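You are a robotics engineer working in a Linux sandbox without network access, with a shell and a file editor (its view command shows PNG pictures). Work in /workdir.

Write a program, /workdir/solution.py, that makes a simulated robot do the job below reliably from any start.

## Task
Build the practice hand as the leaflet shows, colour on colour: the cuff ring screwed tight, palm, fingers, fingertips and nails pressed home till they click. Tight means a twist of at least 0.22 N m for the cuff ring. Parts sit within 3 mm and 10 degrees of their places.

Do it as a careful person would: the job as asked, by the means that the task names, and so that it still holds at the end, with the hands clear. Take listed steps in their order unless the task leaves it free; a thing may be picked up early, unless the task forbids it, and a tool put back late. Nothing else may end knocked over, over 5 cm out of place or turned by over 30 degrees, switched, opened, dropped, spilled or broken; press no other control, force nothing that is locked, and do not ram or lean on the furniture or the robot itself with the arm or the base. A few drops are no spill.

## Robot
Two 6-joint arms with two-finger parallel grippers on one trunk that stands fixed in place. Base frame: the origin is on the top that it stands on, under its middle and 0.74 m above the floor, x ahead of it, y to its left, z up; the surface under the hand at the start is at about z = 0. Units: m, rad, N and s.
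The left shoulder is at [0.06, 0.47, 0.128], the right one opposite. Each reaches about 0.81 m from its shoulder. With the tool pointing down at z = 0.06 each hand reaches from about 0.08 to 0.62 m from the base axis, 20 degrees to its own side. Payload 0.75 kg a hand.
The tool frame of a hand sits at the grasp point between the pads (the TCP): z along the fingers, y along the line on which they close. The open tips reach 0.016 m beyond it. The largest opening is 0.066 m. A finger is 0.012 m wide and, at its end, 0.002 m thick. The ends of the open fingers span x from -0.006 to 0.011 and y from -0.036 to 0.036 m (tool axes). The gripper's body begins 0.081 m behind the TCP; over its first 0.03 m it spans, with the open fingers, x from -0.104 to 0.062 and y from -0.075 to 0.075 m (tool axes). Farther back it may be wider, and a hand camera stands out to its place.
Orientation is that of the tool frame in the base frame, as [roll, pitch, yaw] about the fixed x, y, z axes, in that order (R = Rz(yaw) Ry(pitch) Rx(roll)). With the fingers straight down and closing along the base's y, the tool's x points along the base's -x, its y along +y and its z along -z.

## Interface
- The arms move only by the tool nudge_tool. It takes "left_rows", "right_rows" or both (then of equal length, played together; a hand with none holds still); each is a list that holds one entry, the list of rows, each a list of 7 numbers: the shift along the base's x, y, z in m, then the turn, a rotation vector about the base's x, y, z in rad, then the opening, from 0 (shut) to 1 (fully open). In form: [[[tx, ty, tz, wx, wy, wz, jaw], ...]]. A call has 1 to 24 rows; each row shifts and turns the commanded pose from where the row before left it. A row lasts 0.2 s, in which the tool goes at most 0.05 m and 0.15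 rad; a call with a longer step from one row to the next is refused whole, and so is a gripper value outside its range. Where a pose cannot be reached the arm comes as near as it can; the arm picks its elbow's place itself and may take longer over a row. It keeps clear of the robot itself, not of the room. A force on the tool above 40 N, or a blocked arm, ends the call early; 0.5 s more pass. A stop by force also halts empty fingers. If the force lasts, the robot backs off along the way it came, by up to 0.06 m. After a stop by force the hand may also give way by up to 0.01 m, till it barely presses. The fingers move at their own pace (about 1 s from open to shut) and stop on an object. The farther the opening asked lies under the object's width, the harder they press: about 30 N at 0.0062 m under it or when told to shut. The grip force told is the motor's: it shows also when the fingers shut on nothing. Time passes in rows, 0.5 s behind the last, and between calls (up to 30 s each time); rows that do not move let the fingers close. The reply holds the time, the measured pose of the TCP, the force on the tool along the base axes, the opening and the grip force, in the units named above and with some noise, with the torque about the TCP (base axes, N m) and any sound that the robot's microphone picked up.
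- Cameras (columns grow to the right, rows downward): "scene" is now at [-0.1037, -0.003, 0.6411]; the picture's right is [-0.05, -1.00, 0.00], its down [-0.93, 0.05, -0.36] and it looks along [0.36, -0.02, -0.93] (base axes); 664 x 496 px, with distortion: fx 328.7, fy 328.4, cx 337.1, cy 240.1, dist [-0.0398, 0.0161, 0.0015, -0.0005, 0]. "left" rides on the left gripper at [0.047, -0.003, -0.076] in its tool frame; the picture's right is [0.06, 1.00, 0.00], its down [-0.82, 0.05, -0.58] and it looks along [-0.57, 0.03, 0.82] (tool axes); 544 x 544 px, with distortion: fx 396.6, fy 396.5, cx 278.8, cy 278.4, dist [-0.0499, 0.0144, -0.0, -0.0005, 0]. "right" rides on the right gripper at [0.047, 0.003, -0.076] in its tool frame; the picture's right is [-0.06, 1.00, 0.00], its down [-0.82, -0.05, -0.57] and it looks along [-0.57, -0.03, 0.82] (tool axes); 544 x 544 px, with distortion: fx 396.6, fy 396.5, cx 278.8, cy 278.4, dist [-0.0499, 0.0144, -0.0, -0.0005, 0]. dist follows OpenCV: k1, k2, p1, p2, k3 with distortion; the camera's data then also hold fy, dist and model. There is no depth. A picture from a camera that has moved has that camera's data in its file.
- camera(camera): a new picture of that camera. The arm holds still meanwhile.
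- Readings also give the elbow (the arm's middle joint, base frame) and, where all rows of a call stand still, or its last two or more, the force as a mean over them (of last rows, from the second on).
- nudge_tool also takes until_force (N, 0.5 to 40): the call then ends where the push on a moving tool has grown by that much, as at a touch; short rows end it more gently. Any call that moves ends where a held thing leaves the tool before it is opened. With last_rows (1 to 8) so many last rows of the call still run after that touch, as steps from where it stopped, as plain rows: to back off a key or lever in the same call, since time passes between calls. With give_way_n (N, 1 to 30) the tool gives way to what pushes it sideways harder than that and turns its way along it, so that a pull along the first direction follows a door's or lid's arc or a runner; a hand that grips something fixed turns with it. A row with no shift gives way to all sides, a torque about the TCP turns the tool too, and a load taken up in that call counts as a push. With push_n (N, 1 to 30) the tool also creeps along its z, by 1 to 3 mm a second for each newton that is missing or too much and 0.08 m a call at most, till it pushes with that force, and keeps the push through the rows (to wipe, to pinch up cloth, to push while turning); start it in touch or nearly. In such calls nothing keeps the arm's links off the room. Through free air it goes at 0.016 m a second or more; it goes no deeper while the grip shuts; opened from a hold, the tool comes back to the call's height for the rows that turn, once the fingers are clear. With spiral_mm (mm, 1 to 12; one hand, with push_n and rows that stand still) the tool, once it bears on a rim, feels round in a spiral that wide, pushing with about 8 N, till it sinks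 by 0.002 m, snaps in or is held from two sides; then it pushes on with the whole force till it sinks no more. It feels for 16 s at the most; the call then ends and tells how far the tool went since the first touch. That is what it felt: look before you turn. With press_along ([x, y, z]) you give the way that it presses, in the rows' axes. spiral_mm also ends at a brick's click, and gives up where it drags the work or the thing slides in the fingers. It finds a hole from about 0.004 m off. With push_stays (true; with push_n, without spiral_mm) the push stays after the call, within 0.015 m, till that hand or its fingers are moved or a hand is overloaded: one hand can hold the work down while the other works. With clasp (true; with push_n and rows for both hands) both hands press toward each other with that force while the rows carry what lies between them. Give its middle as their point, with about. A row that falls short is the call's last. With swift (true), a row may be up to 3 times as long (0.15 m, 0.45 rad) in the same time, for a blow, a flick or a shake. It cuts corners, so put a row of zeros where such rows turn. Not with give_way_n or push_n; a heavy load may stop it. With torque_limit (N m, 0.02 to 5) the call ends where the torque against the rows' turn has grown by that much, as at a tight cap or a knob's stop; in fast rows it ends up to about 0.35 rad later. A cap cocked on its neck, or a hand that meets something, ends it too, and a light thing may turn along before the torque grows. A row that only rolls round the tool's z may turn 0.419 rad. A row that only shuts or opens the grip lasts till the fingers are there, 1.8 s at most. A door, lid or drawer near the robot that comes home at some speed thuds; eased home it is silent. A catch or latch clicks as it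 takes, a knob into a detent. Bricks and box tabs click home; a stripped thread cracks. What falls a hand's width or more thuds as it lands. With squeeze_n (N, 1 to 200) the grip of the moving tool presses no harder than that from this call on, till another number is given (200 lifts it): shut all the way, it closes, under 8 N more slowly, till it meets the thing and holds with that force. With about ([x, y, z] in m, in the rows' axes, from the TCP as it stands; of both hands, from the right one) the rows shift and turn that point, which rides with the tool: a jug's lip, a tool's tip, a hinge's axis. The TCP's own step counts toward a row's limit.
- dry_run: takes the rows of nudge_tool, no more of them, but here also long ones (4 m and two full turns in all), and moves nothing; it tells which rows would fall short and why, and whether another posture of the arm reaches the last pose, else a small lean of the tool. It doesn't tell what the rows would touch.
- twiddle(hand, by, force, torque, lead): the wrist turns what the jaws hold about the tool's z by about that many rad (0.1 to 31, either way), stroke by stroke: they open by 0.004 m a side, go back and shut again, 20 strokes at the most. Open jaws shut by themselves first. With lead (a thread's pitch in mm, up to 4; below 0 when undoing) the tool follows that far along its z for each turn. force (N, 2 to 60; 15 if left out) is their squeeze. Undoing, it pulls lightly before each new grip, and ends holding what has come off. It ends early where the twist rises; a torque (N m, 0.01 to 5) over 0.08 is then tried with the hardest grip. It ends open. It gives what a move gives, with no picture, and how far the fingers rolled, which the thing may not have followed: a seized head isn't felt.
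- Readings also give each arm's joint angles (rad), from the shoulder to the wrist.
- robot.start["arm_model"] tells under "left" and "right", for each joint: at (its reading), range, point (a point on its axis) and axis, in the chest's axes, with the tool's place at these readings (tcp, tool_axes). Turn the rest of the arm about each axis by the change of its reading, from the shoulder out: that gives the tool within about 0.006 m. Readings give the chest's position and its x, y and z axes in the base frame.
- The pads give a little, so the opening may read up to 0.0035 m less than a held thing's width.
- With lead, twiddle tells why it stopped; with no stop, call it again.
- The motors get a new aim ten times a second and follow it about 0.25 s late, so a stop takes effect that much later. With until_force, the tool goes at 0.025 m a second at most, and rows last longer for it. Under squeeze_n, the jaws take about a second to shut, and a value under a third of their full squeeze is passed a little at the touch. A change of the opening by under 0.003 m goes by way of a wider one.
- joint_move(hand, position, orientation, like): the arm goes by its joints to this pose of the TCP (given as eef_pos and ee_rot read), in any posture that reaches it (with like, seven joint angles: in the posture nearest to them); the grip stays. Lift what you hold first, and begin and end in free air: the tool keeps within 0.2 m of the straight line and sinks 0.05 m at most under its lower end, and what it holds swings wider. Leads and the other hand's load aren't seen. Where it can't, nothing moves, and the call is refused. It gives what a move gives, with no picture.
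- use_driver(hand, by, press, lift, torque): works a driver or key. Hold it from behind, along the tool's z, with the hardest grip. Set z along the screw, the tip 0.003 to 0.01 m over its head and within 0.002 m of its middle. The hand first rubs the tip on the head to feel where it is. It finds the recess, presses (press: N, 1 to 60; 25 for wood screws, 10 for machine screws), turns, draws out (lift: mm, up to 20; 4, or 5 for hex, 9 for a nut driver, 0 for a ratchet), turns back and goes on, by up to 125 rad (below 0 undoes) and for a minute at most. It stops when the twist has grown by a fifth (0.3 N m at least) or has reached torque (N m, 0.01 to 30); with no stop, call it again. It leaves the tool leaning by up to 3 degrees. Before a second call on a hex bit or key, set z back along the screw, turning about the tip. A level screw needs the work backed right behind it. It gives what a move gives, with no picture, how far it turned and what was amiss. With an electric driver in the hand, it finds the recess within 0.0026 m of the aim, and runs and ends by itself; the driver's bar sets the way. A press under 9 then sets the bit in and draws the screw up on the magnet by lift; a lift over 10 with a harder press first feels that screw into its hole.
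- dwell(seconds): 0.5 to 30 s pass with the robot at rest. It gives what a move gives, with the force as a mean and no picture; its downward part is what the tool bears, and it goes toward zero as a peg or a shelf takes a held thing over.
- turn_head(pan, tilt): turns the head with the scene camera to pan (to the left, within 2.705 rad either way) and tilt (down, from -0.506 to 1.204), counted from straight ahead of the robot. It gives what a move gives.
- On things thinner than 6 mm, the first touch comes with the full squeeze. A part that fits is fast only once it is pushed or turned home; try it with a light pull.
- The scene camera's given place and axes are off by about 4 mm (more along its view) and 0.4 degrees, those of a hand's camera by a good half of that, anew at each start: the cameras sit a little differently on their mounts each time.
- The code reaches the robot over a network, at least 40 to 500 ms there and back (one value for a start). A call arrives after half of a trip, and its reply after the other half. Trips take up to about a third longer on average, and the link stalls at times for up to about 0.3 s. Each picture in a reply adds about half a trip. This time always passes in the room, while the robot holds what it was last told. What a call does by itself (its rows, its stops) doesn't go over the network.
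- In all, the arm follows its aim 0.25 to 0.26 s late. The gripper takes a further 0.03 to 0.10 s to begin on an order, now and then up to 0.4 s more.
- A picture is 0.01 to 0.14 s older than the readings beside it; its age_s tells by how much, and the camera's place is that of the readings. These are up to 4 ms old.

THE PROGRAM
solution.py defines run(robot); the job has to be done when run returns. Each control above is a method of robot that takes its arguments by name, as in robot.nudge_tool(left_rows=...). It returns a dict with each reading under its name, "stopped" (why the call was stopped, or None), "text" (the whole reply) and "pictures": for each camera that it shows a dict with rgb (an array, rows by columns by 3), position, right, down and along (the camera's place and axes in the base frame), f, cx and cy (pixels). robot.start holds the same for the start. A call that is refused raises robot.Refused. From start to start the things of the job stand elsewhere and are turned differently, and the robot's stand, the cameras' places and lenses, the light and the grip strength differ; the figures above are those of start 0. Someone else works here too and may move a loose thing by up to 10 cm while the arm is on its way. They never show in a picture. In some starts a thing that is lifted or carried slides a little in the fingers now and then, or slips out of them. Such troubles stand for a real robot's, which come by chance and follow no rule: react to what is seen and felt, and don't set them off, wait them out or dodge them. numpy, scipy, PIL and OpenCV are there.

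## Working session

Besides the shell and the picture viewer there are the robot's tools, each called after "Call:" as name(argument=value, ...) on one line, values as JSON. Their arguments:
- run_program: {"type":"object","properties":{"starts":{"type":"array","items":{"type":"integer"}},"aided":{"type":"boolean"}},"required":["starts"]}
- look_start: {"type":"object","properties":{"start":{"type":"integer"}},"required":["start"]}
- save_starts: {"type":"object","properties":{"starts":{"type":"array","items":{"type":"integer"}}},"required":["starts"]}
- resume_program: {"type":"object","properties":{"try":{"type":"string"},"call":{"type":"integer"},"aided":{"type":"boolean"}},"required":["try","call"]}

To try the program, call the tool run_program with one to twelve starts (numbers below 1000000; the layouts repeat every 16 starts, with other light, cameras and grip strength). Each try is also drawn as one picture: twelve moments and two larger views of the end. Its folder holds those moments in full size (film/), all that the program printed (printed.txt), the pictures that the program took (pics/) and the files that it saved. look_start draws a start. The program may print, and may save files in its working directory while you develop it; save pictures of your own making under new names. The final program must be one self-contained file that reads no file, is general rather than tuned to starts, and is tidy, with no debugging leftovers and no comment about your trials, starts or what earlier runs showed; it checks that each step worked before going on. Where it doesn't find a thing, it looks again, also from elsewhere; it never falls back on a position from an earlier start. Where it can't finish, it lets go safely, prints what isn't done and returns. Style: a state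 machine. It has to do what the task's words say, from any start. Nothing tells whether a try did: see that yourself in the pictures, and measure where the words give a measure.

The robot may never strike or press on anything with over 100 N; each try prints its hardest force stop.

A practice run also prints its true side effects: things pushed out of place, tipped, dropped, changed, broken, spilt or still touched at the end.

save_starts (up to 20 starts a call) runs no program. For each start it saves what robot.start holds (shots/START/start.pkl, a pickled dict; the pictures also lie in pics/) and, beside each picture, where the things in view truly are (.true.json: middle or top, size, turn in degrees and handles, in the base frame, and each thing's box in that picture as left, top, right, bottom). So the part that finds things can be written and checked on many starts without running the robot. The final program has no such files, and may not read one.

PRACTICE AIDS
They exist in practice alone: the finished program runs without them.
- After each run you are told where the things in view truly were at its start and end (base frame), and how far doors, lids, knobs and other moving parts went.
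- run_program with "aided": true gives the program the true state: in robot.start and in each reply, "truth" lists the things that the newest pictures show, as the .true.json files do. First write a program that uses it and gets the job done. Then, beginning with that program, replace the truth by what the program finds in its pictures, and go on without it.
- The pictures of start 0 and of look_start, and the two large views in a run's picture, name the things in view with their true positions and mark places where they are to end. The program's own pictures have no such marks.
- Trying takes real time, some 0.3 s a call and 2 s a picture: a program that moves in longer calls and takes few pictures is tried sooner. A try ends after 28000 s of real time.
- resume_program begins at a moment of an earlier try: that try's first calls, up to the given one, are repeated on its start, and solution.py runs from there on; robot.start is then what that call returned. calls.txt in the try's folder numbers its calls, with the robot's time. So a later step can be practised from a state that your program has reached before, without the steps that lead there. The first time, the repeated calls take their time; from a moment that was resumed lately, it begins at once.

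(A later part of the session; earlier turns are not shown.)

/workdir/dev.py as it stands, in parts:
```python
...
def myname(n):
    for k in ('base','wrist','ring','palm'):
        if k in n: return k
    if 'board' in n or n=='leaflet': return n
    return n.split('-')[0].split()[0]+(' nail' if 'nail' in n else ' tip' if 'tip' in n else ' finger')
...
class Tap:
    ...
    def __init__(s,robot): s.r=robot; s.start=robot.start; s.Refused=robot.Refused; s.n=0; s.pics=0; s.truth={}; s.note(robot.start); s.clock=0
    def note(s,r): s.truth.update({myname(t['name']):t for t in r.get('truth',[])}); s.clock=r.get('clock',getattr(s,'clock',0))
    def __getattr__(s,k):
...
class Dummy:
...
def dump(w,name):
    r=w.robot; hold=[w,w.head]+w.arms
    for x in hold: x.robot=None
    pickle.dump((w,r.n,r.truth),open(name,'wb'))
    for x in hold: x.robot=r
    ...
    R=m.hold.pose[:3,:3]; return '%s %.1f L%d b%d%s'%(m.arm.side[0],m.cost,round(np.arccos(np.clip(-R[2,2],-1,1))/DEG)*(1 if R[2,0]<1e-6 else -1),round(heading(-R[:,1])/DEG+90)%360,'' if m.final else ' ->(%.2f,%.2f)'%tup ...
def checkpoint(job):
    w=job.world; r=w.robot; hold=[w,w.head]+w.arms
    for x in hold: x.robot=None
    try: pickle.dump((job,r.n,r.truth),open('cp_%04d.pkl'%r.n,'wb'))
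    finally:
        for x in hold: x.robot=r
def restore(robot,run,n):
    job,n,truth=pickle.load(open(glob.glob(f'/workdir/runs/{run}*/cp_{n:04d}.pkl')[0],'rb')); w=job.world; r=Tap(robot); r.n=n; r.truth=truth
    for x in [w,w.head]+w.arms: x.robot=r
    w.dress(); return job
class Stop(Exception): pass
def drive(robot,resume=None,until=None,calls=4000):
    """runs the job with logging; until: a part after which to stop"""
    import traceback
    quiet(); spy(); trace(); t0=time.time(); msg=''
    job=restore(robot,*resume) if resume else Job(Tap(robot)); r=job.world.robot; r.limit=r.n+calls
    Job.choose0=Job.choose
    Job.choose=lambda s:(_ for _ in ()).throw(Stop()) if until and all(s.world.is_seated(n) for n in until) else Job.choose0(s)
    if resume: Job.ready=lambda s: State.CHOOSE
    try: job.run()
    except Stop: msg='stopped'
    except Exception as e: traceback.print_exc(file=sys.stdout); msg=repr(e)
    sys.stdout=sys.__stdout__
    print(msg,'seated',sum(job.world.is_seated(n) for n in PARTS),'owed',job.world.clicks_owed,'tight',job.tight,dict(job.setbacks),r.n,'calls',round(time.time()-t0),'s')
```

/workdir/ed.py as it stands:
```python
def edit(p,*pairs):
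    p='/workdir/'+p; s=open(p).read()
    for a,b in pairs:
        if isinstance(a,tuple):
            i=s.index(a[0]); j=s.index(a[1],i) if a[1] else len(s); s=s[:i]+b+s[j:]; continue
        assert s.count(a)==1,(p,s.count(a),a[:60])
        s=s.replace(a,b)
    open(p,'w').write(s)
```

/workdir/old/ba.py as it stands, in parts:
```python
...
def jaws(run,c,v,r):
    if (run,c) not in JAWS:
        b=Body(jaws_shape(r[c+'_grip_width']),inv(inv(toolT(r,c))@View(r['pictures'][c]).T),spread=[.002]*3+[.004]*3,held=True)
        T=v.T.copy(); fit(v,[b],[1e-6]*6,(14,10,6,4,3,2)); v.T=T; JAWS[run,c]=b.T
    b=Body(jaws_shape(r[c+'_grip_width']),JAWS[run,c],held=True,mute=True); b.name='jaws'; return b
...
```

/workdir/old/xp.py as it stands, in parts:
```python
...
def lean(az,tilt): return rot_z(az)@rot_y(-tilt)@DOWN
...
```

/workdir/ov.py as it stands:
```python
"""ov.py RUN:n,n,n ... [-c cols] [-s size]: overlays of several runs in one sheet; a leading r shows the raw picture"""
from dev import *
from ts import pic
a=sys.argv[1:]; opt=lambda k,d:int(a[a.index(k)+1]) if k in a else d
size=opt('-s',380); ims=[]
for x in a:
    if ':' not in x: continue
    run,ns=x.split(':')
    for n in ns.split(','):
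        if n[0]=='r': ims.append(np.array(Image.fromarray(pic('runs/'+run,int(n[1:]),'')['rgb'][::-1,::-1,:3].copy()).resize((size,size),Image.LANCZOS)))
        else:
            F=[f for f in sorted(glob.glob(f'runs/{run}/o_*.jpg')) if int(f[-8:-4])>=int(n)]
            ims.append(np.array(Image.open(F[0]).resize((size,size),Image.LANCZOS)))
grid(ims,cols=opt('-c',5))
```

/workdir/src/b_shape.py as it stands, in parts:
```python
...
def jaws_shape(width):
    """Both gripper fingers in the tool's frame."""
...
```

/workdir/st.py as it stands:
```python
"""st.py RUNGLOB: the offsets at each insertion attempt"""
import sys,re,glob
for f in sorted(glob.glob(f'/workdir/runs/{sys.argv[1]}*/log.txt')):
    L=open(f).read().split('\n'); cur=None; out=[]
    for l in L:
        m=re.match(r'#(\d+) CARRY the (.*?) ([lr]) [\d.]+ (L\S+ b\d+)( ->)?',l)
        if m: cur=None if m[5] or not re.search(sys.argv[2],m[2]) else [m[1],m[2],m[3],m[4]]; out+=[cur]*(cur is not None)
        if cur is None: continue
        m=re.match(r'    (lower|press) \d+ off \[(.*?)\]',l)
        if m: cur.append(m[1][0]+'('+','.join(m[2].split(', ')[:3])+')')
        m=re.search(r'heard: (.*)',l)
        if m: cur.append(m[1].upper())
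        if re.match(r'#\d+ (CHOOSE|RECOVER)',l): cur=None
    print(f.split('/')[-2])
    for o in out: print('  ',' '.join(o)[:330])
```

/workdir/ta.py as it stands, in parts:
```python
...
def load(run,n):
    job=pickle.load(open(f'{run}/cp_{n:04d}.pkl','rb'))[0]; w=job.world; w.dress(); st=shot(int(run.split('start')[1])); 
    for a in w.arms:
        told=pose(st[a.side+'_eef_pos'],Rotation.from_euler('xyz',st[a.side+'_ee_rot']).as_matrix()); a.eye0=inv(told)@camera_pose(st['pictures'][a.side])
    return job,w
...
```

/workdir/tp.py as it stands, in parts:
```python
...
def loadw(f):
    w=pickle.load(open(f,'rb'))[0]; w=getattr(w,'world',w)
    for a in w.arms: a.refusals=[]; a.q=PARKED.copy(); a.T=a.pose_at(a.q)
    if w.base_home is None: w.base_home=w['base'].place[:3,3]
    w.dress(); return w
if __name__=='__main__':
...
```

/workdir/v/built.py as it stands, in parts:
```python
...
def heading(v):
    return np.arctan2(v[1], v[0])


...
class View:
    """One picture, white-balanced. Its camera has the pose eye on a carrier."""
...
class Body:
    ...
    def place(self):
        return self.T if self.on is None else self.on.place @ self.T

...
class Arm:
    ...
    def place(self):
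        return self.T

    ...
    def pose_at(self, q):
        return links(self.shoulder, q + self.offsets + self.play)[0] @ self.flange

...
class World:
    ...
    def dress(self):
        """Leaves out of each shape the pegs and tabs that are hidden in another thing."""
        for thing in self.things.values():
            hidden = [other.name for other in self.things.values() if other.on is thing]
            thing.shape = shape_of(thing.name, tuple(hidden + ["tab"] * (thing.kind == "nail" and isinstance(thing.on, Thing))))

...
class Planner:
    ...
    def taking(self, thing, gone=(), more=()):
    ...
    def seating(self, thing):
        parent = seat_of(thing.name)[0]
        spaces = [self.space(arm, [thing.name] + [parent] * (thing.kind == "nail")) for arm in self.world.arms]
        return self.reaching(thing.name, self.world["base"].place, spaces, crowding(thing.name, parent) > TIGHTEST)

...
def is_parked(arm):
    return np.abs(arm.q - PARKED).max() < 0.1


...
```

```bash
cd /workdir; python3 lg.py 032_start4 765 890 | cut -c1-130; python3 st.py '032*' nail | head -70
```

```text
    let_go TRUE green nail [-1,1,-1,2] tilt 1
#765 APPROACH the yellow nail r 0.4 L24 b0
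    lift True in hand [-0.5,-1.4,-0.1,1.6,-1,-1.7] w2.6
  SLID 779 yellow nail [-0.5,-0.2,1.6,1.1,3.1,2]
  SLID 781 yellow nail [-0.1,-0.1,0.3,0.3,1.1,0.2]
    lower 787 off [0.5,-0.5,2.9,0.7,-0.2,-0.2] F [0,8,6] w2.6
    draw_out 792 off [-8.3,-1.1,16.3,0.1,2,0.2] F [0,-9,-4] w2.6
  look 794 r FAIL |yellow nail m0.79 n88
  look 794 r FAIL |yellow nail m0.77 n92
  look 794 r FAIL |yellow nail m0.76 n90
  look 794 r FAIL |yellow nail m0.78 n91
    lower 801 off [1.8,-0.7,5.7,0.5,-0.4,0] F [-1,-4,6] w2.6
    draw_out 806 off [-9.3,-0.3,13.8,0.2,2.3,0.6] F [-1,-8,-4] w2.6
  SLID 808 yellow nail [-3.4,0.6,2.9,-1.8,-11.6,-3.4]
  look 808 r FAIL |yellow nail m0.69 n50
  look 808 r FAIL |yellow nail m0.74 n60
  look 808 r FAIL |yellow nail m0.73 n69
  look 808 r FAIL |yellow nail m0.81 n65
    lower 814 off [0.7,-1.2,4.5,0.7,-0.1,0] F [0,8,5] w2.6
    draw_out 820 off [-7.6,-5.3,16.2,-0.4,1.8,0.2] F [0,-9,-5] w2.6
  SLID 822 yellow nail [-0.1,-0.7,0.2,2.4,0.5,4.5]
  look 822 r FAIL |yellow nail m0.78 n93
  look 822 r FAIL |yellow nail m0.77 n94
    lower 826 off [1.7,-0.3,3.9,1,0.1,-0.3] F [1,9,7] w2.6
    draw_out 832 off [-6.1,-1.6,17.5,0.5,2,0] F [-2,-8,-5] w2.6
  SLID 834 yellow nail [-1.2,0.3,5,0.2,-11.9,2.3]
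  look 834 r FAIL |yellow nail m0.75 n99
  look 834 r FAIL |yellow nail m0.74 n99
    lower 841 off [-0.4,0.7,0.1,0.4,-0.1,-0.2] F [2,8,5] w2.6
    draw_out 847 off [-1.8,-1.9,11.9,0,0,0] F [-2,-8,-6] w2.6
  look 849 r FAIL |yellow nail m0.56 n128
  look 849 r FAIL |yellow nail m0.57 n124
  look 849 r FAIL |yellow nail m0.58 n121
    lower 855 off [2.5,0.8,-0.3,0.6,0.1,0] F [2,8,4] w2.6
    draw_out 863 off [1,-5,14.6,-0.5,-0.1,0.2] F [-3,-9,-5] w2.6
  look 865 r FAIL |yellow nail m0.59 n120
  look 865 r FAIL |yellow nail m0.58 n123
  look 865 r FAIL |yellow nail m0.58 n121
    lower 871 off [-1.9,-0.8,-1.3,0,0.1,-0.3] F [3,10,4] w2.6
    draw_out 881 off [-0.9,-5.6,10.7,-1.2,-0.4,-0.2] F [-2,-8,-5] w2.6
the yellow nail: the yellow nail does not go in
#881 RECOVER the yellow nail
    draw_out 882 off [-0.9,-5.5,11.1,-1.2,-0.4,-0.2] F [-2,-9,-5] w2.6
   [885 nudge_tool] heard: pop
  SLID 886 yellow nail [-5.3,-0.7,3.8,1.8,-12.4,-10.6]
  SLID 888 yellow nail [-12,0.2,-1.9,-0.9,-24.4,1.6]
  look 888 r FAIL |yellow nail m0.42 n60
  SLID 890 yellow nail [4.4,0,2.6,1.8,2.6,-5.6]
032_start10
   712 blue nail r L24 b0 l(1.3,0.5,3.7) SNAP p(0.3,-0.1,-0.5) p(0.3,-0.1,-0.5)
   744 purple nail r L24 b0
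   824 purple nail r L24 b0
   859 green nail r L24 b0
   894 green nail r L-24 b180
   929 green nail r L24 b0 l(1.1,0.0,3.7) p(-1.6,-0.0,1.5) SNAP p(-4.5,-0.5,-1.7)
   1080 yellow nail r L16 b0 SNAP l(0.4,0.1,1.9) p(0.4,0.1,1.9)
   1110 red nail r L16 b0 l(0.4,-0.1,1.4) SNAP p(0.2,-0.2,-0.1)
032_start12
032_start14
   686 purple nail r L16 b180 l(-0.1,0.3,7.6) p(2.7,-0.2,4.4) SNAP p(4.1,-1.0,1.0)
   803 green nail r L24 b180 SNAP l(-0.4,0.4,-0.2) p(-0.4,0.4,-0.2)
   832 blue nail r L16 b180 l(-0.4,0.9,3.7) SNAP p(0.4,0.9,0.1) p(0.4,0.9,0.1)
032_start15
   804 purple nail r L32 b180 SNAP l(-1.7,-0.1,-0.3) p(-1.7,-0.1,-0.3)
   832 yellow nail r L24 b180 l(-0.0,0.4,6.9) p(3.0,-0.3,4.5) SNAP p(3.9,-0.6,1.6)
   872 blue nail r L24 b180 l(-0.8,1.3,-0.1) SNAP p(-0.1,0.9,-2.1)
   901 green nail r L24 b180 l(-0.9,0.4,1.6) SNAP p(-0.2,0.6,-1.0)
   933 red nail r L16 b0 SNAP l(0.5,0.5,0.8) p(0.5,0.5,0.8)
032_start2
   637 green nail l L16 b0 SNAP l(0.3,-0.3,-0.4) p(0.3,-0.3,-0.4)
   667 purple nail l L16 b180 l(0.5,-0.0,6.1) p(1.6,0.1,4.0) SNAP p(4.5,1.2,1.1)
   699 blue nail l L16 b180 l(-0.5,0.9,2.2) SNAP p(0.2,0.2,-0.8)
   731 yellow nail l L24 b0 l(-0.3,-1.3,4.9) p(-3.9,-0.6,4.8) l(0.3,0.7,3.0) SNAP p(-1.0,0.8,-0.5)
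   773 red nail l L16 b0 l(0.1,-0.8,2.9) SNAP p(-0.0,-0.1,-2.4)
032_start4
   668 purple nail r L8 b0 l(0.2,0.5,4.7) p(-0.0,-1.1,2.8) SNAP p(-2.4,-2.9,-1.8)
   702 blue nail r L24 b0 l(0.6,1.3,3.6) p(0.2,0.8,0.9) SNAP p(-3.6,-1.7,-4.0)
   742 green nail r L24 b0 l(0.7,-0.2,3.2) p(0.6,-0.7,1.4) SNAP p(-3.4,-2.5,-3.9)
   777 yellow nail r L24 b0 l(0.5,-0.5,2.9) p(-7.9,-1.8,-1.9) SNAP l(1.8,-0.7,5.7) p(-4.3,0.5,4.6) p(-10.2,0.2,3.3) l(0.7,-1.2,4.5) p(-4.4,-1.8,3.1) p(-9.3,-3.4,1.3) l(1.7,-0.3,3.9) p(-1.8,-1.6,3.2) p(-6.4,-2.4,2.4) l(-0.4,0.7,0.1) p(-2.0,-3.5,-0.7) l(2.5,0.8,-0.3) p(0.8,-3.8,-1.6) l(-1.9,-0.8,-1.3) p(-0.8,-5.1,-10.1)
   950 red nail r L24 b0 l(0.4,-0.1,2.0) SNAP p(-4.1,-1.3,-3.2)
032_start6
   704 blue nail r L24 b0 SNAP l(0.2,1.1,0.6) p(0.2,1.1,0.6)
   732 purple nail r L24 b0 SNAP l(0.2,0.5,2.1) p(0.2,0.5,2.1)
   787 green nail r L24 b0 l(0.2,0.5,4.5) p(-1.7,0.4,2.5) p(-7.4,0.8,-1.2)
   1137 red nail r L16 b0
032_start8
   829 blue nail r L24 b0 SNAP l(0.5,0.9,0.1) p(0.5,0.9,0.1)
   856 purple nail r L24 b0 l(0.6,0.2,2.0) SNAP p(-0.9,-0.2,-0.9)
   886 green nail r L24 b0 l(1.2,0.8,0.8) SNAP p(-0.1,0.1,0.4)
   917 yellow nail r L8 b0 l(0.7,0.4,2.6) SNAP p(0.7,-0.1,-2.9)
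   957 red nail r L16 b0 l(0.8,0.5,0.4) SNAP p(0.6,0.4,-1.1)
```

```bash
cd /workdir; python3 lg.py 032_start4 777 808 -v | cut -c1-190; ls runs/032_start4 | grep -v "^o_\|^cp_"; sed -n '788,790p' runs/032_start4/calls.txt | cut -c1-300
```

```text
  look 777 r ok |yellow nail m0.74 n116 d[-1.3,-0.8,-0.1,-1.3,2,0.8]
    lift True in hand [-0.5,-1.4,-0.1,1.6,-1,-1.7] w2.6
#777 CARRY the yellow nail r 0.4 L24 b0
  SLID 779 yellow nail [-0.5,-0.2,1.6,1.1,3.1,2]
  look 779 r ok |yellow nail m0.73 n93 d[0.1,0,-0.1,0,-0.1,-0.2]
  look 779 r ok |yellow nail m0.70 n94 d[0,0,0,0.1,0.1,-0.1] |yellow tip m0.69 n197 d[-0.6,-0.4,-0.3,0,0,-0.2]
#779 PUT the yellow nail
  SLID 781 yellow nail [-0.1,-0.1,0.3,0.3,1.1,0.2]
  look 781 r ok |yellow nail m0.57 n92 d[0,0,0.1,0.1,0.2,0.1]
  look 781 r ok |yellow nail m0.69 n91 d[0,0,0,0,0,0.1] |yellow tip m0.75 n184 d[-0.2,0.5,0,0,0,-0.1]
    settle 785 [-0.3,0.2,-1.4]
    lower 787 off [0.5,-0.5,2.9,0.7,-0.2,-0.2] F [0,8,6] w2.6
    press 789 off [-7.9,-1.8,-1.9,0.3,2,0.2] F [1,6,8] w2.6
   [790 nudge_tool] heard: snap
    draw_out 792 off [-8.3,-1.1,16.3,0.1,2,0.2] F [0,-9,-4] w2.6
  look 794 r ok |yellow nail m0.76 n91 d[-0.1,0,0,0.1,0.2,-0.1]
  look 794 r FAIL |yellow nail m0.79 n88 d[0,0,0,0,0,0] |yellow tip m0.13 n181 d[0,0,0,0,0,0]
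  look 794 r FAIL |yellow nail m0.77 n92 d[0,0,0,0,0,0] |yellow finger m0.13 n68 d[0,0,0,0,0,0]
  look 794 r FAIL |yellow nail m0.76 n90 d[0,0,0,0,0,0] |palm m0.34 n7 d[0,0,0,0,0,0]
  look 794 r FAIL |yellow nail m0.78 n91 d[0,0,0,0,0,0] |wrist m0.00 n0 d[0,0,0,0,0,0]
  look 794 r ok |yellow nail m0.77 n90 d[0,0,0,0,0.1,0] |base m0.99 n25 d[-0.3,0.4,-0.5,0,0,0]
    settle 798 [-0.2,-0.1,0.2]
    lower 801 off [1.8,-0.7,5.7,0.5,-0.4,0] F [-1,-4,6] w2.6
    press 803 off [-4.3,0.5,4.6,1,1.4,0] F [-1,3,19] w2.6
    press 804 off [-10.2,0.2,3.3,1,2.7,0.4] F [-2,3,21] w2.6
    draw_out 806 off [-9.3,-0.3,13.8,0.2,2.3,0.6] F [-1,-8,-4] w2.6
  SLID 808 yellow nail [-3.4,0.6,2.9,-1.8,-11.6,-3.4]
  look 808 r ok |yellow nail m0.68 n51 d[0,0,0,-0.1,0,0.1]
  look 808 r FAIL |yellow nail m0.69 n50 d[0,0,0,0,0,0] |yellow tip m0.28 n177 d[0,0,0,0,0,0]
  look 808 r FAIL |yellow nail m0.74 n60 d[0,0,0,0,0,0] |yellow finger m0.23 n73 d[0,0,0,0,0,0]
  look 808 r FAIL |yellow nail m0.73 n69 d[0,0,0,0,0,0] |palm m0.41 n6 d[0,0,0,0,0,0]
  look 808 r FAIL |yellow nail m0.81 n65 d[0,0,0,0,0,0] |wrist m0.00 n0 d[0,0,0,0,0,0]
  look 808 r ok |yellow nail m0.75 n58 d[0,0,0,0,-0.1,0.2] |base m1.00 n26 d[-0.3,-0.2,-0.2,0,0,0]
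calls.txt
film
film.png
log.txt
pics
printed.txt
solution.py
788 1188.0 s nudge_tool
789 1188.9 s nudge_tool
790 1189.8 s nudge_tool
```

```bash
cd /workdir; python3 lg.py 032_start6 720 1201 | grep -v "lift True\|run missing \[\] bad \[('base\|run missing \[\] bad \[('fing"| cut -c1-120 | head -70
```

```text
    let_go TRUE blue nail [-1,1,-1,-1] tilt 1
#720 APPROACH the purple nail r 3.4 L24 b0
  SLID 737 purple nail [-0.3,-0.3,0.7,1.3,-1.2,1.7]
    lower 747 off [0.2,0.5,2.1,0.4,-0.4,0.2] F [0,0,7] w2.7
  look 752 r FAIL |purple nail m0.38 n26
  look 752 r FAIL |purple nail m0.38 n26
the purple nail: the purple nail is not where it was
#752 RECOVER the purple nail
#761 APPROACH the yellow nail r 2.6 L-24 b180
  look 766 r FAIL |yellow nail m0.33 n150
  look 766 r FAIL |yellow nail m0.41 n150
the yellow nail: the yellow nail is not where it was
#766 RECOVER the yellow nail
#774 APPROACH the green nail r 0.4 L24 b0
  SLID 791 green nail [-0.4,-0.1,1.7,0.6,2.4,0.1]
    lower 795 off [0.2,0.5,4.5,0.6,-0.6,0.1] F [0,7,6] w3.2
the green nail: the green nail is stuck
#803 RECOVER the green nail
the green nail: the green nail is stuck
#808 RECOVER the green nail
    run missing ['green nail'] bad [('base',[-5.7,0.9,-6.4],-2,0),('wrist',[-6.7,0.7,-6.2],0,0),('red finger',[-5.3,1,-4
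#934 APPROACH the yellow nail r 0.3 L16 b0
  SLID 947 yellow nail [-2.2,-2.2,6,4.6,-18.5,1.1]
    lift False in hand [-1.5,-2.1,4.3,4.4,-18.8,1.3] w2.9
    lower 961 off [1.1,-0.1,1.4,-0.2,-0.4,0.1] F [-2,-1,7] w3
  look 967 r FAIL |yellow nail m0.02 n159
  look 967 r FAIL |yellow nail m0.10 n157
the yellow nail: the yellow nail is not where it was
#967 RECOVER the yellow nail
  look 974 r FAIL |yellow nail m0.07 n82
  look 976 r FAIL |yellow nail m0.02 n88
  look 978 r FAIL |yellow nail m0.13 n100
    run missing ['green nail'] bad [('base',[-5.9,0.9,-6.4],-2,0),('blue finger',[-5.4,0.8,-4.7],0,0),('yellow finger',[
#1123 APPROACH the red nail r 0.3 L16 b0
  SLID 1141 red nail [0.4,0.1,0,-0.3,2.2,0.2]
  look 1141 r FAIL |red nail m0.38 n80
the red nail: the red nail is not where it was
#1141 RECOVER the red nail
    draw_out 1142 off [-0.3,0.6,15.5,0.3,2.4,-0.3] F [0,1,2] w3.6
  SLID 1146 red nail [-0.7,-0.2,4,0.8,3.4,1.4]
    lower 1150 off [1.6,-1.8,2.2,-0.2,-0.3,-0.1] F [-1,-1,12] w3.6
  look 1156 r FAIL |red nail m0.02 n163
  look 1156 r FAIL |red nail m0.02 n160
the red nail: the red nail is not where it was
#1156 RECOVER the red nail
  look 1163 r FAIL |red nail m0.04 n104
  look 1165 r FAIL |red nail m0.08 n91
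  look 1167 r FAIL |red nail m0.08 n86
```

```bash
cd /workdir; python3 ov.py 032_start6:752,766,791,947,951,967,1141,1156 -c 4 -s 380; python3 lg.py 032_start6 789 808 -v | cut -c1-150;  python3 lg.py 032_start6 945 967 -v | cut -c1-150
```

```text
  look 789 r ok |green nail m0.69 n123 d[-0.4,-0.3,0,-0.8,0.9,0.2]
  look 789 r ok |green nail m0.68 n119 d[0,0,-0.1,-0.2,0.2,0.1] |green tip m0.74 n215 d[2,0.5,0.6,-0.1,0.1,-0.7]
#789 PUT the green nail
  SLID 791 green nail [-0.4,-0.1,1.7,0.6,2.4,0.1]
  look 791 r ok |green nail m0.72 n111 d[0,0.1,-0.1,0.1,0,0.3]
  look 791 r ok |green nail m0.75 n109 d[0,0,-0.1,0,0,-0.1] |green tip m0.74 n216 d[0.3,0,1.4,0.1,0.1,0]
    settle 793 [-0.4,-0.1,0.4]
    lower 795 off [0.2,0.5,4.5,0.6,-0.6,0.1] F [0,7,6] w3.2
    press 797 off [-1.7,0.4,2.5,1.1,0,-0.1] F [2,6,7] w3.2
    press 799 off [-7.4,0.8,-1.2,1.8,2.1,-0.3] F [3,-1,5] w3.2
the green nail: the green nail is stuck
#803 RECOVER the green nail
the green nail: the green nail is stuck
#808 RECOVER the green nail
  SLID 947 yellow nail [-2.2,-2.2,6,4.6,-18.5,1.1]
  look 947 r ok |yellow nail m0.62 n164 d[0,-0.1,-0.2,-0.3,-0.2,-0.4]
    lift False in hand [-1.5,-2.1,4.3,4.4,-18.8,1.3] w2.9
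#947 CARRY the yellow nail r 4.3 L0 b0 ->(-0.10,-0.03)
  look 950 r ok |yellow nail m0.63 n152 d[0,-0.2,0.2,-0.4,0.2,0]
  look 950 r ok |yellow nail m0.64 n153 d[0,-0.1,0.1,-0.2,0.1,0] |nail board m0.71 n113 d[-0.4,-3,-0.8,-0.3,0.1,-1.1]
#950 PUT the yellow nail
  look 952 r ok |yellow nail m0.65 n155 d[0,-0.2,-0.1,-0.1,0.2,0.1]
  look 952 r ok |yellow nail m0.64 n165 d[0,0,0,0.1,0.1,0] |nail board m0.94 n68 d[-0.1,0.1,0.2,0,0,0.1]
    settle 958 [-1,-0.5,0]
    lower 961 off [1.1,-0.1,1.4,-0.2,-0.4,0.1] F [-2,-1,7] w3
    press 962 off [1.4,-0.2,1.3,-0.2,-0.3,0.1] F [-1,0,9] w3
#962 LET_GO the yellow nail
  look 967 r FAIL |yellow nail m0.02 n159 d[0,0,0,0,0,0]
  look 967 r FAIL |yellow nail m0.10 n157 d[0,0,0,0,0,0]
the yellow nail: the yellow nail is not where it was
#967 RECOVER the yellow nail
```

View /workdir/v/m.png

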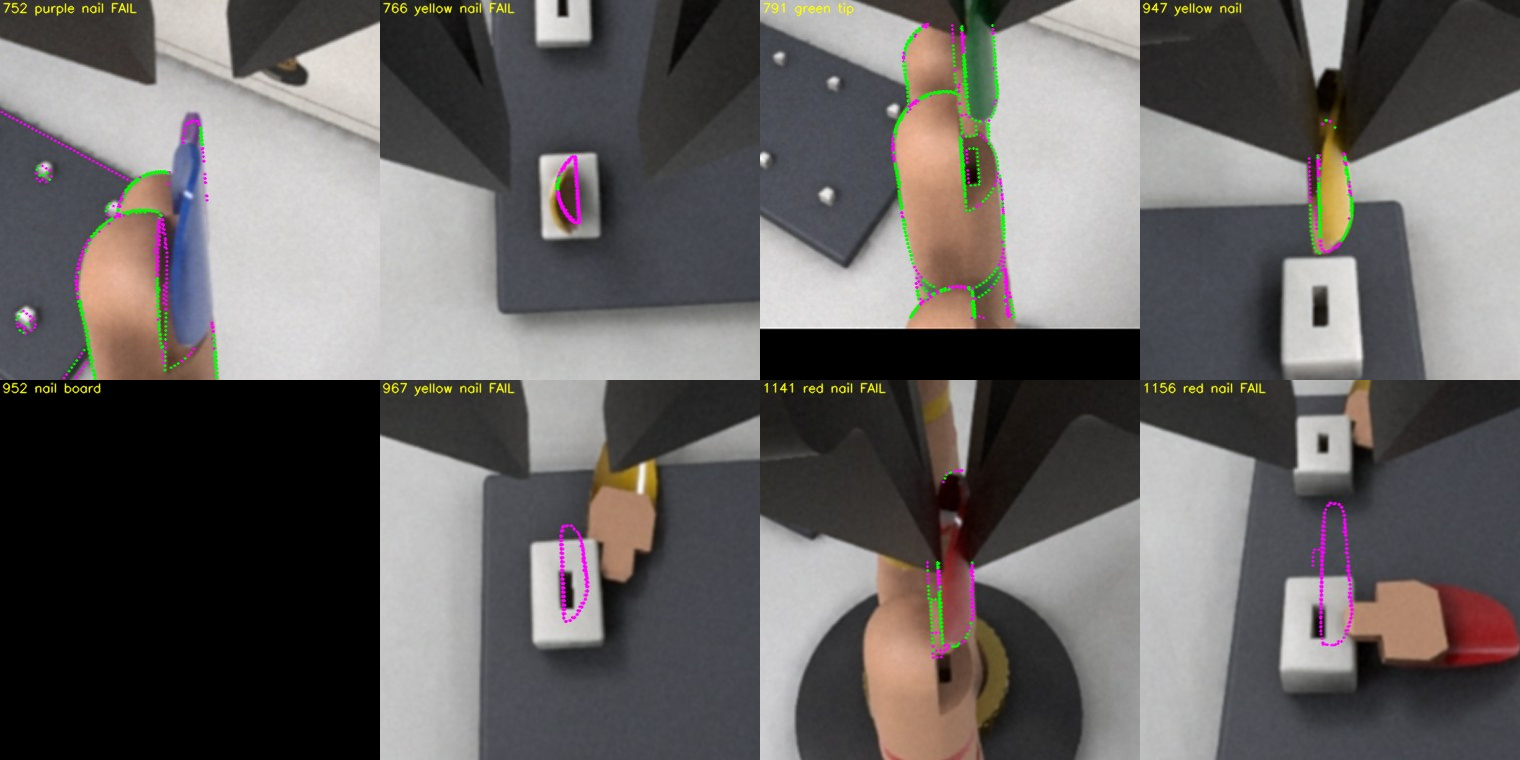

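```bash
cd /workdir; python3 lg.py 032_start10 730 1201 -b | grep -v "lift True\|run missing \[\] bad \[('base\|run missing \[\] bad \[('fing\|RECOVER"| cut -c1-110 | head -48; echo; python3 lg.py 032_start14 660 1201 -b | grep -v "lift True\|run missing \[\] bad \[('base\|run missing \[\] bad \[('fing\|RECOVER"| cut -c1-110 | head -48
```

```text
    let_go TRUE blue nail [-1,1,-1,-1] tilt 1
#730 APPROACH the purple nail r 4.3 L24 b0
  SLID 744 purple nail [0.2,-1.5,-0.3,2.6,0.9,-4.1]
the purple nail: the purple nail is not where it was
   [752 nudge_tool] heard: thud
  SLID 767 purple nail [-5.9,0.2,2.7,-0.3,-8.3,0.9]
    let_go no truth
#781 APPROACH the purple nail r 5.2 L8 b180 ->(-0.10,-0.03)
  SLID 794 purple nail [-0.2,0.9,0.6,-2.1,0.1,0.8]
  SLID 797 purple nail [-0.1,1.1,0.4,-3.5,2,-1.7]
    let_go no truth
#811 APPROACH the purple nail r 6.1 L24 b0
  SLID 824 purple nail [0.1,-1.4,0.9,2.3,0.1,-2.2]
   [825 nudge_tool] stopped in row 4 (right hand): the held thing left the tool; RESET
the purple nail: the right arm was stopped: stopped in row 4 (right hand): the held thing left the tool
#845 APPROACH the green nail r 0.4 L24 b0
  SLID 859 green nail [-0.8,-1.8,2,3.8,1.7,0.9]
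  SLID 861 green nail [-8.5,-0.6,2.2,0.8,-21.8,3.8]
the green nail: the right arm does not reach there
  SLID 864 green nail [9.2,0.5,-3.3,-0.7,19.9,-7.5]
    let_go TRUE green nail [-301,-111,-217,-138] tilt 0
#879 APPROACH the green nail r 1.9 L-24 b180
  SLID 894 green nail [0.9,0,0.2,-3.9,2.4,9.9]
    lift False in hand [0.1,0.2,1,-4.1,2.7,9.8] w2.3
  SLID 897 green nail [-1.5,1.6,-1,-2.4,-10.1,-2.1]
the green nail: the green nail is not where it was
  SLID 903 green nail [0.7,0.8,0.9,4,2.7,-11.5]
  SLID 907 green nail [0.3,-0.5,0.9,1.2,4.3,-0.1]
    let_go TRUE green nail [-301,-111,-217,-140] tilt 0
#916 APPROACH the green nail r 3 L24 b0
  SLID 932 green nail [1.9,0,0.1,-0.1,6.6,-0.7]
the green nail: the green nail is not where it was
    run missing ['green nail'] bad [('base',[3.4,-0.6,-6.6],1,0),('wrist',[3.1,0.1,-6.5],0,0)]
#1067 APPROACH the yellow nail r 0.3 L16 b0
    let_go TRUE yellow nail [-1,0,-1,3] tilt 1
#1097 APPROACH the red nail r 0.2 L16 b0
the red nail: the red nail is not where it was

  SLID 661 purple nail [-0.2,-0.1,1.5,0.9,1.4,1.2]
    let_go no truth
#673 APPROACH the purple nail r 0.3 L16 b180
  SLID 686 purple nail [1.6,1.1,-1.1,-2.2,6.5,2.1]
  SLID 691 purple nail [0.4,0,-0.6,0,1.4,-1]
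the purple nail: the purple nail is not where it was
#713 APPROACH the red nail r 1.3 L0 b180
the red nail: the red nail is not where it was
#724 APPROACH the red nail r 3.7 L0 b180
the red nail: the red nail is not where it was
#734 APPROACH the red nail r 5.3 L16 b0 ->(0.00,-0.03)
  SLID 746 red nail [-0.2,-1.7,2.1,2.7,0,1]
  SLID 748 red nail [-0.4,0,0.8,0.1,0,0.1]
  SLID 750 red nail [-0.6,-0.1,2.3,0.7,-0.4,0]
the red nail: the red nail is not where it was
#791 APPROACH the green nail r 0.2 L24 b180
    let_go TRUE green nail [-1,0,0,-1] tilt 1
#820 APPROACH the blue nail r 0.3 L16 b180
  SLID 832 blue nail [-1,0.8,1.6,-1.4,-0.5,2.4]
  SLID 834 blue nail [0.4,1.1,-1.4,-3.2,0.8,0.8]
    let_go TRUE blue nail [-2,0,-1,2] tilt 1
#847 APPROACH the red nail r 34.7 L90 b270 ->(0.05,-0.12)
    let_go TRUE red nail [21,-186,-157,138] tilt 90
#871 APPROACH the red nail r 19.9 L62 b270 ->(-0.05,-0.03)
the red nail: the nail board is not where it was
the red nail: the nail board is not where it was
    run missing [] bad [('red nail',[3.8,1.2,-3.7],0,-18)]
#926 APPROACH the red nail r 18.2 L55 b270 ->(-0.10,-0.03)
the red nail: the red nail is not where it was
#946 APPROACH the red nail r 28.3 L55 b270 ->(-0.05,-0.03)
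the red nail: the nail board is not where it was
the red nail: the nail board is not where it was
#975 FINISH the red nail
Not done: red nail,yellow nail
```

```bash
cd /workdir; python3 lg.py 032_start15 920 1030 | grep -v "lift True"| cut -c1-130 | head -30; echo; python3 lg.py 032_start12 600 840 -b | grep -v "lift True\|run missing \[\] bad \[('base\|run missing \[\] bad \[('fing\|RECOVER"| cut -c1-110 | head -40
```

```text
  SLID 935 red nail [-0.3,-0.6,-1,1.7,-2,3.6]
    lower 948 off [0.5,0.5,0.8,0.4,-0.1,0.1] F [-1,2,9] w2.9
  look 953 r FAIL |red nail m0.34 n164
  look 953 r FAIL |red nail m0.34 n166
the red nail: the red nail is not where it was
#953 RECOVER the red nail
#963 INSPECT the red nail
the last look: something has come off
#978 RECOVER the last look
   [1027 nudge_tool] heard: pop,thud stopped in row 22 (right hand): the force on the tool passed its limit at 44 N (the readings 
the last look: the right arm was stopped: stopped in row 22 (right hand): the force on the tool passed its limit at 44 N (the read
#1027 RECOVER the last look

    let_go TRUE green tip [0,0,1,0] tilt 0
#606 APPROACH the purple tip r 1.8 L24 b180
    let_go no truth
#631 APPROACH the blue tip l 6.2 L35 b340 ->(0.29,-0.06)
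  SLID 647 blue tip [0.4,-2.9,-0.2,0.9,1,1.5]
    let_go TRUE blue tip [-163,217,-200,34] tilt 0
#658 APPROACH the blue tip l 5.8 L24 b320 ->(0.11,0.06)
  SLID 673 blue tip [0,-3,0,0.2,-0.3,-0.5]
    let_go TRUE blue tip [-297,48,-200,45] tilt 0
#685 APPROACH the blue tip l 5.7 L24 b170 ->(0.12,-0.12)
  SLID 699 blue tip [-0.6,-2.7,-0.2,-0.7,-0.4,-0.5]
    let_go TRUE blue tip [-118,45,-200,-166] tilt 0
#710 APPROACH the blue tip l 5.8 L24 b180 ->(0.26,0.06)
  SLID 723 blue tip [-0.1,-2.8,-0.4,-0.1,-0.3,-0.1]
    let_go TRUE blue tip [-289,196,-200,-16] tilt 0
#735 APPROACH the blue tip l 5.9 L24 b180 ->(0.12,-0.12)
    let_go TRUE blue tip [-118,45,-200,-167] tilt 0
#759 APPROACH the blue tip l 5.9 L24 b180 ->(0.26,0.06)
  SLID 774 blue tip [-0.2,-2.7,-0.5,-0.2,-0.3,-0.2]
    let_go TRUE blue tip [-289,196,-200,-16] tilt 0
#786 APPROACH the blue tip l 6 L24 b180 ->(0.12,-0.12)
  SLID 800 blue tip [0.3,-2.7,0.1,-0.4,-0.5,0.2]
    let_go TRUE blue tip [-118,46,-200,-166] tilt 0
#811 APPROACH the blue tip l 6 L24 b180 ->(0.26,0.06)
    let_go TRUE blue tip [-288,196,-200,-16] tilt 0
#836 FINISH the blue tip
Not done: red tip,yellow tip,blue tip,red nail,yellow nail,green nail,blue nail,purple nail
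```

```bash
cd /workdir; ls runs/032_start6/pics | wc -l; ls runs/032_start6/pics | tail -4; f=$(ls runs/032_start6/pics/*.json | tail -1); cat $f | head -c 600; echo; cat ts.py | head -20; cat ta.py; python3 - <<'EOF'
import pickle,sys
from dev import *
job,n,truth=pickle.load(open(sorted(glob.glob('runs/032_start6/cp_*'))[-1],'rb')); print(truth['yellow nail'])
EOF
```

```text
630
991_right.json
991_right.png
993_right.json
993_right.png
{"position": [0.2507, -0.2356, 0.1391], "right": [0.9547, 0.2884, 0.0724], "down": [0.1191, -0.5939, 0.7957], "along": [0.2725, -0.7511, -0.6013], "f": 396.6, "cx": 278.8, "cy": 278.4, "fy": 396.5, "dist": [-0.0499, 0.0144, -0.0, -0.0005, 0], "model": "radial", "age_s": 0.028}
from dev import *
def pic(run,n,side):
    """picture taken by call n"""
    k=sum(l.split()[-1]=='camera' for l in open(run+'/calls.txt').read().split('\n')[:n])
    f=sorted(glob.glob(f'{run}/pics/*.png'),key=lambda f:int(os.path.basename(f).split('_')[0]))[2+k]; d=json.load(open(f[:-3]+'json')); d['rgb']=np.array(Image.open(f)); return d
if __name__=='__main__':
  out=[]
  for run in sorted(glob.glob('runs/02[68]_*'))[int(sys.argv[1])::2]:
    if not os.path.exists(run+'/world.pkl') or run.endswith('14'): continue
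    w,_,tr=pickle.load(open(run+'/world.pkl','rb'))
    for l in open(run+'/log.txt'):
        m=re.match(r'  look (\d+) (\w) ok \|(\w+ (tip|finger))',l)
        if not m or m[3] not in tr or tr[m[3]]['tilt']>10: continue
        v=scene_view(pic(run,int(m[1]),m[2])); name=m[3]; t=Body(shape_of(name),w[name].place)
        sh,sc=slide(v,[t],[t],70); p=carry(t.T,t.shape.middle); t.T=shifted(t.T,v.on_plane(v.project(p)+sh,p[2])[0]-p)
        fit(v,[t],[v.carrier,t],covariance([1e-6]*6+[.008,.008,.008,.05,.05,.05]),(9,6,4,3,2,2))
        if t.match<.55: continue
        middle=pose(t.shape.middle*(1,1,0)); rows=[]
        for T in t.T@middle@pose(turn=rot_z(SPINS))@inv(middle):
            b=Body(t.shape,T); fit(v,[b],[v.carrier,b],covariance([1e-6]*6+[.008,.008,.0015,DEG,DEG,20*DEG]),(9,6,4,3,2,2))
"""the finished assembly in old pictures: how the parts sit on each other"""
from th import *
def load(run,n):
    job=pickle.load(open(f'{run}/cp_{n:04d}.pkl','rb'))[0]; w=job.world; w.dress(); st=shot(int(run.split('start')[1])); 
    for a in w.arms:
        told=pose(st[a.side+'_eef_pos'],Rotation.from_euler('xyz',st[a.side+'_ee_rot']).as_matrix()); a.eye0=inv(told)@camera_pose(st['pictures'][a.side])
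    return job,w
def view_at(w,run,n,side):
    a=w.arms['lr'.index(side)]; p=pic(run,n,''); a.is_at(camera_pose(p)@inv(a.eye0)); return View(p,a,a.eye)
def seated_log(run):
    seated={}; looks={}; n=0
    for l in open(run+'/log.txt'):
        m=re.match(r'  look (\d+) (\w) ',l)
        if m: n=int(m[1]); looks[n]=m[2]
        m=re.match(r'the (.*) is in place',l)
        if m: seated[m[1]]=n
    return seated,looks
if __name__=='__main__':
  for run in sys.argv[1:]:
    seated,looks=seated_log(run); last=int(sorted(glob.glob(run+'/cp_*'))[-1][-8:-4]); job,w=load(run,last)
    for t in list(w.things.values()):
        if t.name in w.things and t.chain()[-1].name!='base': w.forget(t)
    names=[n for n in PARTS if n in w.things and n!='ring']
    for n in names[1:]: w.put(n,seat_of(n)[1],np.array([.0008]*3+[1.5*DEG]*2+[4*DEG]),w[seat_of(n)[0]])
    All=dict(w.things)
    for n in sorted(looks,reverse=True):
        if n<seated['palm'] or n>last: continue
        w.things={k:t for k,t in All.items() if seated.get(k,0)<=n}; w.dress()
        v=view_at(w,run,n,looks[n]); w.belief.loosen(w['base'],STANDING/6); v.carrier.jaws.shape=jaws_shape(.02)
        if norm(v.T[:3,3]-w['palm'].middle)>.3: continue
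        subj=[t for t in w.in_sight(v) if seated.get(t.name,0)>=seated['palm'] and (np.abs(v.project(t.middle)[0]-272)<230).all()]
        if subj: w.look(v,[min(subj,key=lambda t:norm(t.middle-v.T[:3,3]))])
    w.things=All; print(run)
    for n in names[1:]: print('  %-14s'%n,gap(w[n].T,seat_of(n)[1])*U,w.belief.spread(w[n])*U)
{'name': 'yellow nail tip', 'centre': [0.229, -0.099, 0.013], 'size': [0.014, 0.006, 0.036], 'yaw': -177.0, 'tilt': 90, 'foot_top_z': [0.009, 0.017]}
```

```bash
cd /workdir; python3 lg.py 032_start14 713 735 | cut -c1-100 | head; python3 lg.py 032_start10 744 752 -v | cut -c1-150; python3 lg.py 032_start4 630 650 | cut -c1-100; python3 ov.py 032_start15:953 032_start14:718,728 032_start10:744,746 032_start4:637,648 032_start8:934 -c 4 -s 380
```

```text
#713 APPROACH the red nail r 1.3 L0 b180
  look 716 r FAIL |red nail m0.37 n150
  look 716 r FAIL |red nail m0.39 n147
the red nail: the red nail is not where it was
#716 RECOVER the red nail
#724 APPROACH the red nail r 3.7 L0 b180
  look 727 r FAIL |red nail m0.34 n141
  look 727 r FAIL |red nail m0.34 n144
the red nail: the red nail is not where it was
#727 RECOVER the red nail
  SLID 744 purple nail [0.2,-1.5,-0.3,2.6,0.9,-4.1]
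  look 744 r ok |purple nail m0.68 n109 d[0,-0.1,0,-0.1,-0.2,-0.3]
    lift True in hand [-1.2,-1.8,-0.3,2.9,0.4,-3.8] w2
#744 CARRY the purple nail r 4.3 L24 b0
  look 747 r ok |purple nail m0.79 n111 d[-0.2,0,-0.1,-0.2,0.6,-0.4]
  look 747 r ok |purple nail m0.77 n111 d[0,0,-0.1,-0.1,0.2,-0.1] |purple tip m0.83 n21 d[0.1,0.5,-1.3,-0.1,0.1,-0.2]
#747 PUT the purple nail
  look 749 r FAIL |purple nail m0.17 n9 d[0,0,0,0,0,0]
the purple nail: the purple nail is not where it was
#749 RECOVER the purple nail
    draw_out 750 off [-0.4,-1.5,14.8,-0.1,0.4,-0.4] F [6,10,3] w2
#750 CARRY the purple nail r 7.3 L24 b0 ->(0.05,-0.03)
   [752 nudge_tool] heard: thud
    let_go TRUE red tip [-1,1,1,-1] tilt 0
#630 APPROACH the purple nail r 1.8 L-12 b0
  look 637 r FAIL |purple nail m0.40 n106
  look 637 r FAIL |purple nail m0.29 n128
the purple nail: the purple nail is not where it was
#637 RECOVER the purple nail
    run missing [] bad [('base',[-5.6,-1.4,-6.5],0,0),('red finger',[-5.2,-1.9,-4.7],1,0),('wrist',[
#645 APPROACH the purple nail r 0.8 L0 b180
  look 648 r FAIL |purple nail m0.37 n120
  look 648 r FAIL |purple nail m0.32 n116
the purple nail: the purple nail is not where it was
#648 RECOVER the purple nail
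```

```bash
cd /workdir; python3 ov.py 032_start15:953 032_start14:716,727 032_start10:747,749 032_start4:637,648 032_start8:934 -c 4 -s 380
```

```text
(no output)
```

View /workdir/v/m.png

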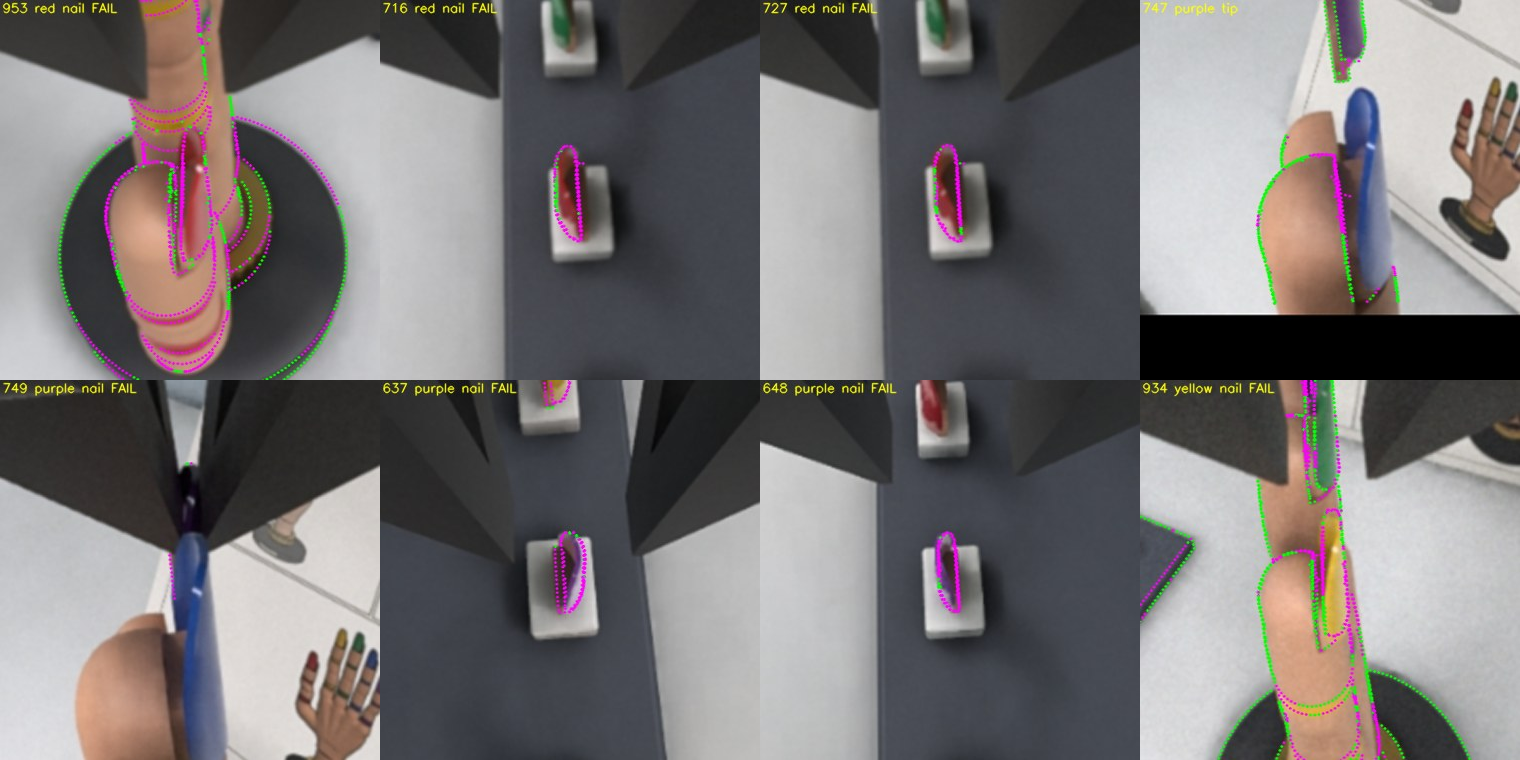

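```bash
cd /workdir; cat > t.py <<'EOF'
from ed import edit
edit('dev.py',
('''def checkpoint(job):
    w=job.world; r=w.robot; hold=[w,w.head]+w.arms
    for x in hold: x.robot=None
    try: pickle.dump((job,r.n,r.truth),open('cp_%04d.pkl'%r.n,'wb'))
    finally:
        for x in hold: x.robot=r
''','''def checkpoint(job,kind='cp',more=()):
    w=job.world; r=w.robot; hold=[w,w.head]+w.arms; bodies=list(w.things.values())+[a.jaws for a in w.arms]; shapes=[b.shape for b in bodies]
    for x in hold: x.robot=None
    for b in bodies: b.shape=None
    try: pickle.dump((job,r.n,r.truth,*more),open('%s_%04d.pkl'%(kind,r.n),'wb'))
    finally:
        for x in hold: x.robot=r
        for b,s in zip(bodies,shapes): b.shape=s
def revive(w):
    w.dress()
    for a in w.arms: a.jaws.shape=jaws_shape(a.width)
    return w
def snaps(job):
    """keeps the state before each hand picture"""
    picture=Arm.picture
    def f(arm):
        v=picture(arm); r=job.world.robot; checkpoint(job,'sn',(arm.side,r.now,sys._getframe(1).f_code.co_name)); return v
    Arm.picture=f
def snap(run,n):
    from ts import pic
    run=glob.glob(f'/workdir/runs/{run}')[0]; job,n,_,side,now,who=pickle.load(open(f'{run}/sn_{n:04d}.pkl','rb')); w=revive(job.world); a=w.arms[side=='right']
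    w.robot=Dummy(None); w.robot.n=n; w.robot.truth=now
    return job,w,View(pic(run,n,''),a,a.eye),now,who
'''),
("    w.dress(); return job","    revive(w); return job"),
("def note(s,r): s.truth.update(","def note(s,r): s.now={myname(t['name']):t for t in r.get('truth',[])}; s.truth.update("),
("r.limit=r.n+calls\n","r.limit=r.n+calls; snaps(job)\n"),
("def drive(robot,resume=None,until=None,calls=4000):","def drive(robot,resume=None,until=None,calls=4000,choose=None):"),
("Job.choose0=Job.choose\n","Job.choose0=choose or Job.choose\n"))
edit('tp.py',("    w.dress(); return w","    return revive(w)"))
EOF
python3 t.py; cat > t2.py <<'EOF'
from dev import *
for n in (658,685):
    job=pickle.load(open('runs/032_start12/cp_%04d.pkl'%n,'rb'))[0]; w=revive(job.world); P=job.planner; t=w['blue tip']; H=holds_of(t.name)
    tk=P.taking(t); se=P.seating(t)
    print(n,t.place[:3,3],heading(t.place[:3,0])/DEG,'take',tk.min(1),'seat',se.min(1),'direct',(tk+se).min(1),[is_parked(a) for a in w.arms])
    for a in w.arms: a.q=PARKED.copy(); a.T=a.pose_at(a.q)
    tk=P.taking(t); se=P.seating(t); print('   parked: take',tk.min(1),'seat',se.min(1),'direct',(tk+se).min(1))
    k=np.argsort(se[1])[:6]; print('   ',H.lean[k],H.bearing[k],se[1][k],tk[1][k])
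EOF
python3 t2.py; sed -n '/^def nail_shape/,/^def board/p' src/b_shape.py
```

```text
658 [ 0.29 -0.06 -0.  ] -51.2052893654973 take [0.27  inf] seat [7.56 0.93] direct [12.06   inf] [np.False_, np.True_]
   parked: take [0.27 0.26] seat [7.56 0.93] direct [12.06  1.26]
    [  0.  24.  35. -15.  12.  45.] [ 0 18 18  0 18 18] [0.93 0.93 0.93 0.94 0.95 0.97] [0.63 0.34 0.73 1.48 0.31 1.4 ]
685 [ 0.11  0.06 -0.  ] -41.221295777729715 take [0.26  inf] seat [9.45 0.93] direct [15.31   inf] [np.False_, np.True_]
   parked: take [0.26 0.3 ] seat [9.45 0.93] direct [15.31  1.26]
    [ 24.   0.  35. -15.  12.  45.] [18  0 18  0 18 18] [0.93 0.93 0.93 0.95 0.95 0.97] [0.32 6.95 0.72 1.47 0.31 1.42]
def nail_shape(colour, covered):
    """Its origin is the middle of the tab's root."""
    wide, front = DIM[colour + " nail"]
    back, curve = DIM["nail"]
    s = Shape()
    if not covered:
        tab_wide, deep, long, bevel = DIM["tab"]
        s.prism([box(0, 0, -long, tab_wide - 2 * bevel, deep - 0.6), box(0, 0, bevel - long, tab_wide, deep),
                 box(0, 0, 0, tab_wide, deep)], SKIN)

    def arc(z, half, y):
        x = np.linspace(-1, 1, 9) * half
        return np.c_[x, y - front + x * x / (curve * wide), np.full(9, z)]

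    arcs = [arc(z, share * wide / 2, y) for z, share, y in DIM["nail profile"]]
    shell, skin = s.surface(), s.surface()
    s.block([arcs[0], np.concatenate(arcs)], 0.5)
    for low, high in zip(arcs, arcs[1:]):
        s.add(np.r_[low, high, low + (0, 0.8, 0), high + (0, 0.8, 0)], PAINT[colour], shell)
    backing = np.concatenate([box(0, back - 0.7, z, share * wide, 1.4) for z, share in DIM["backing"]])
    for side in (-1, 1):
        s.add(backing, SKIN, skin, normal=(0, side, 0), trust=0.7, ahead=8 * side)
    return s.done()


def board_shape(nails):
```

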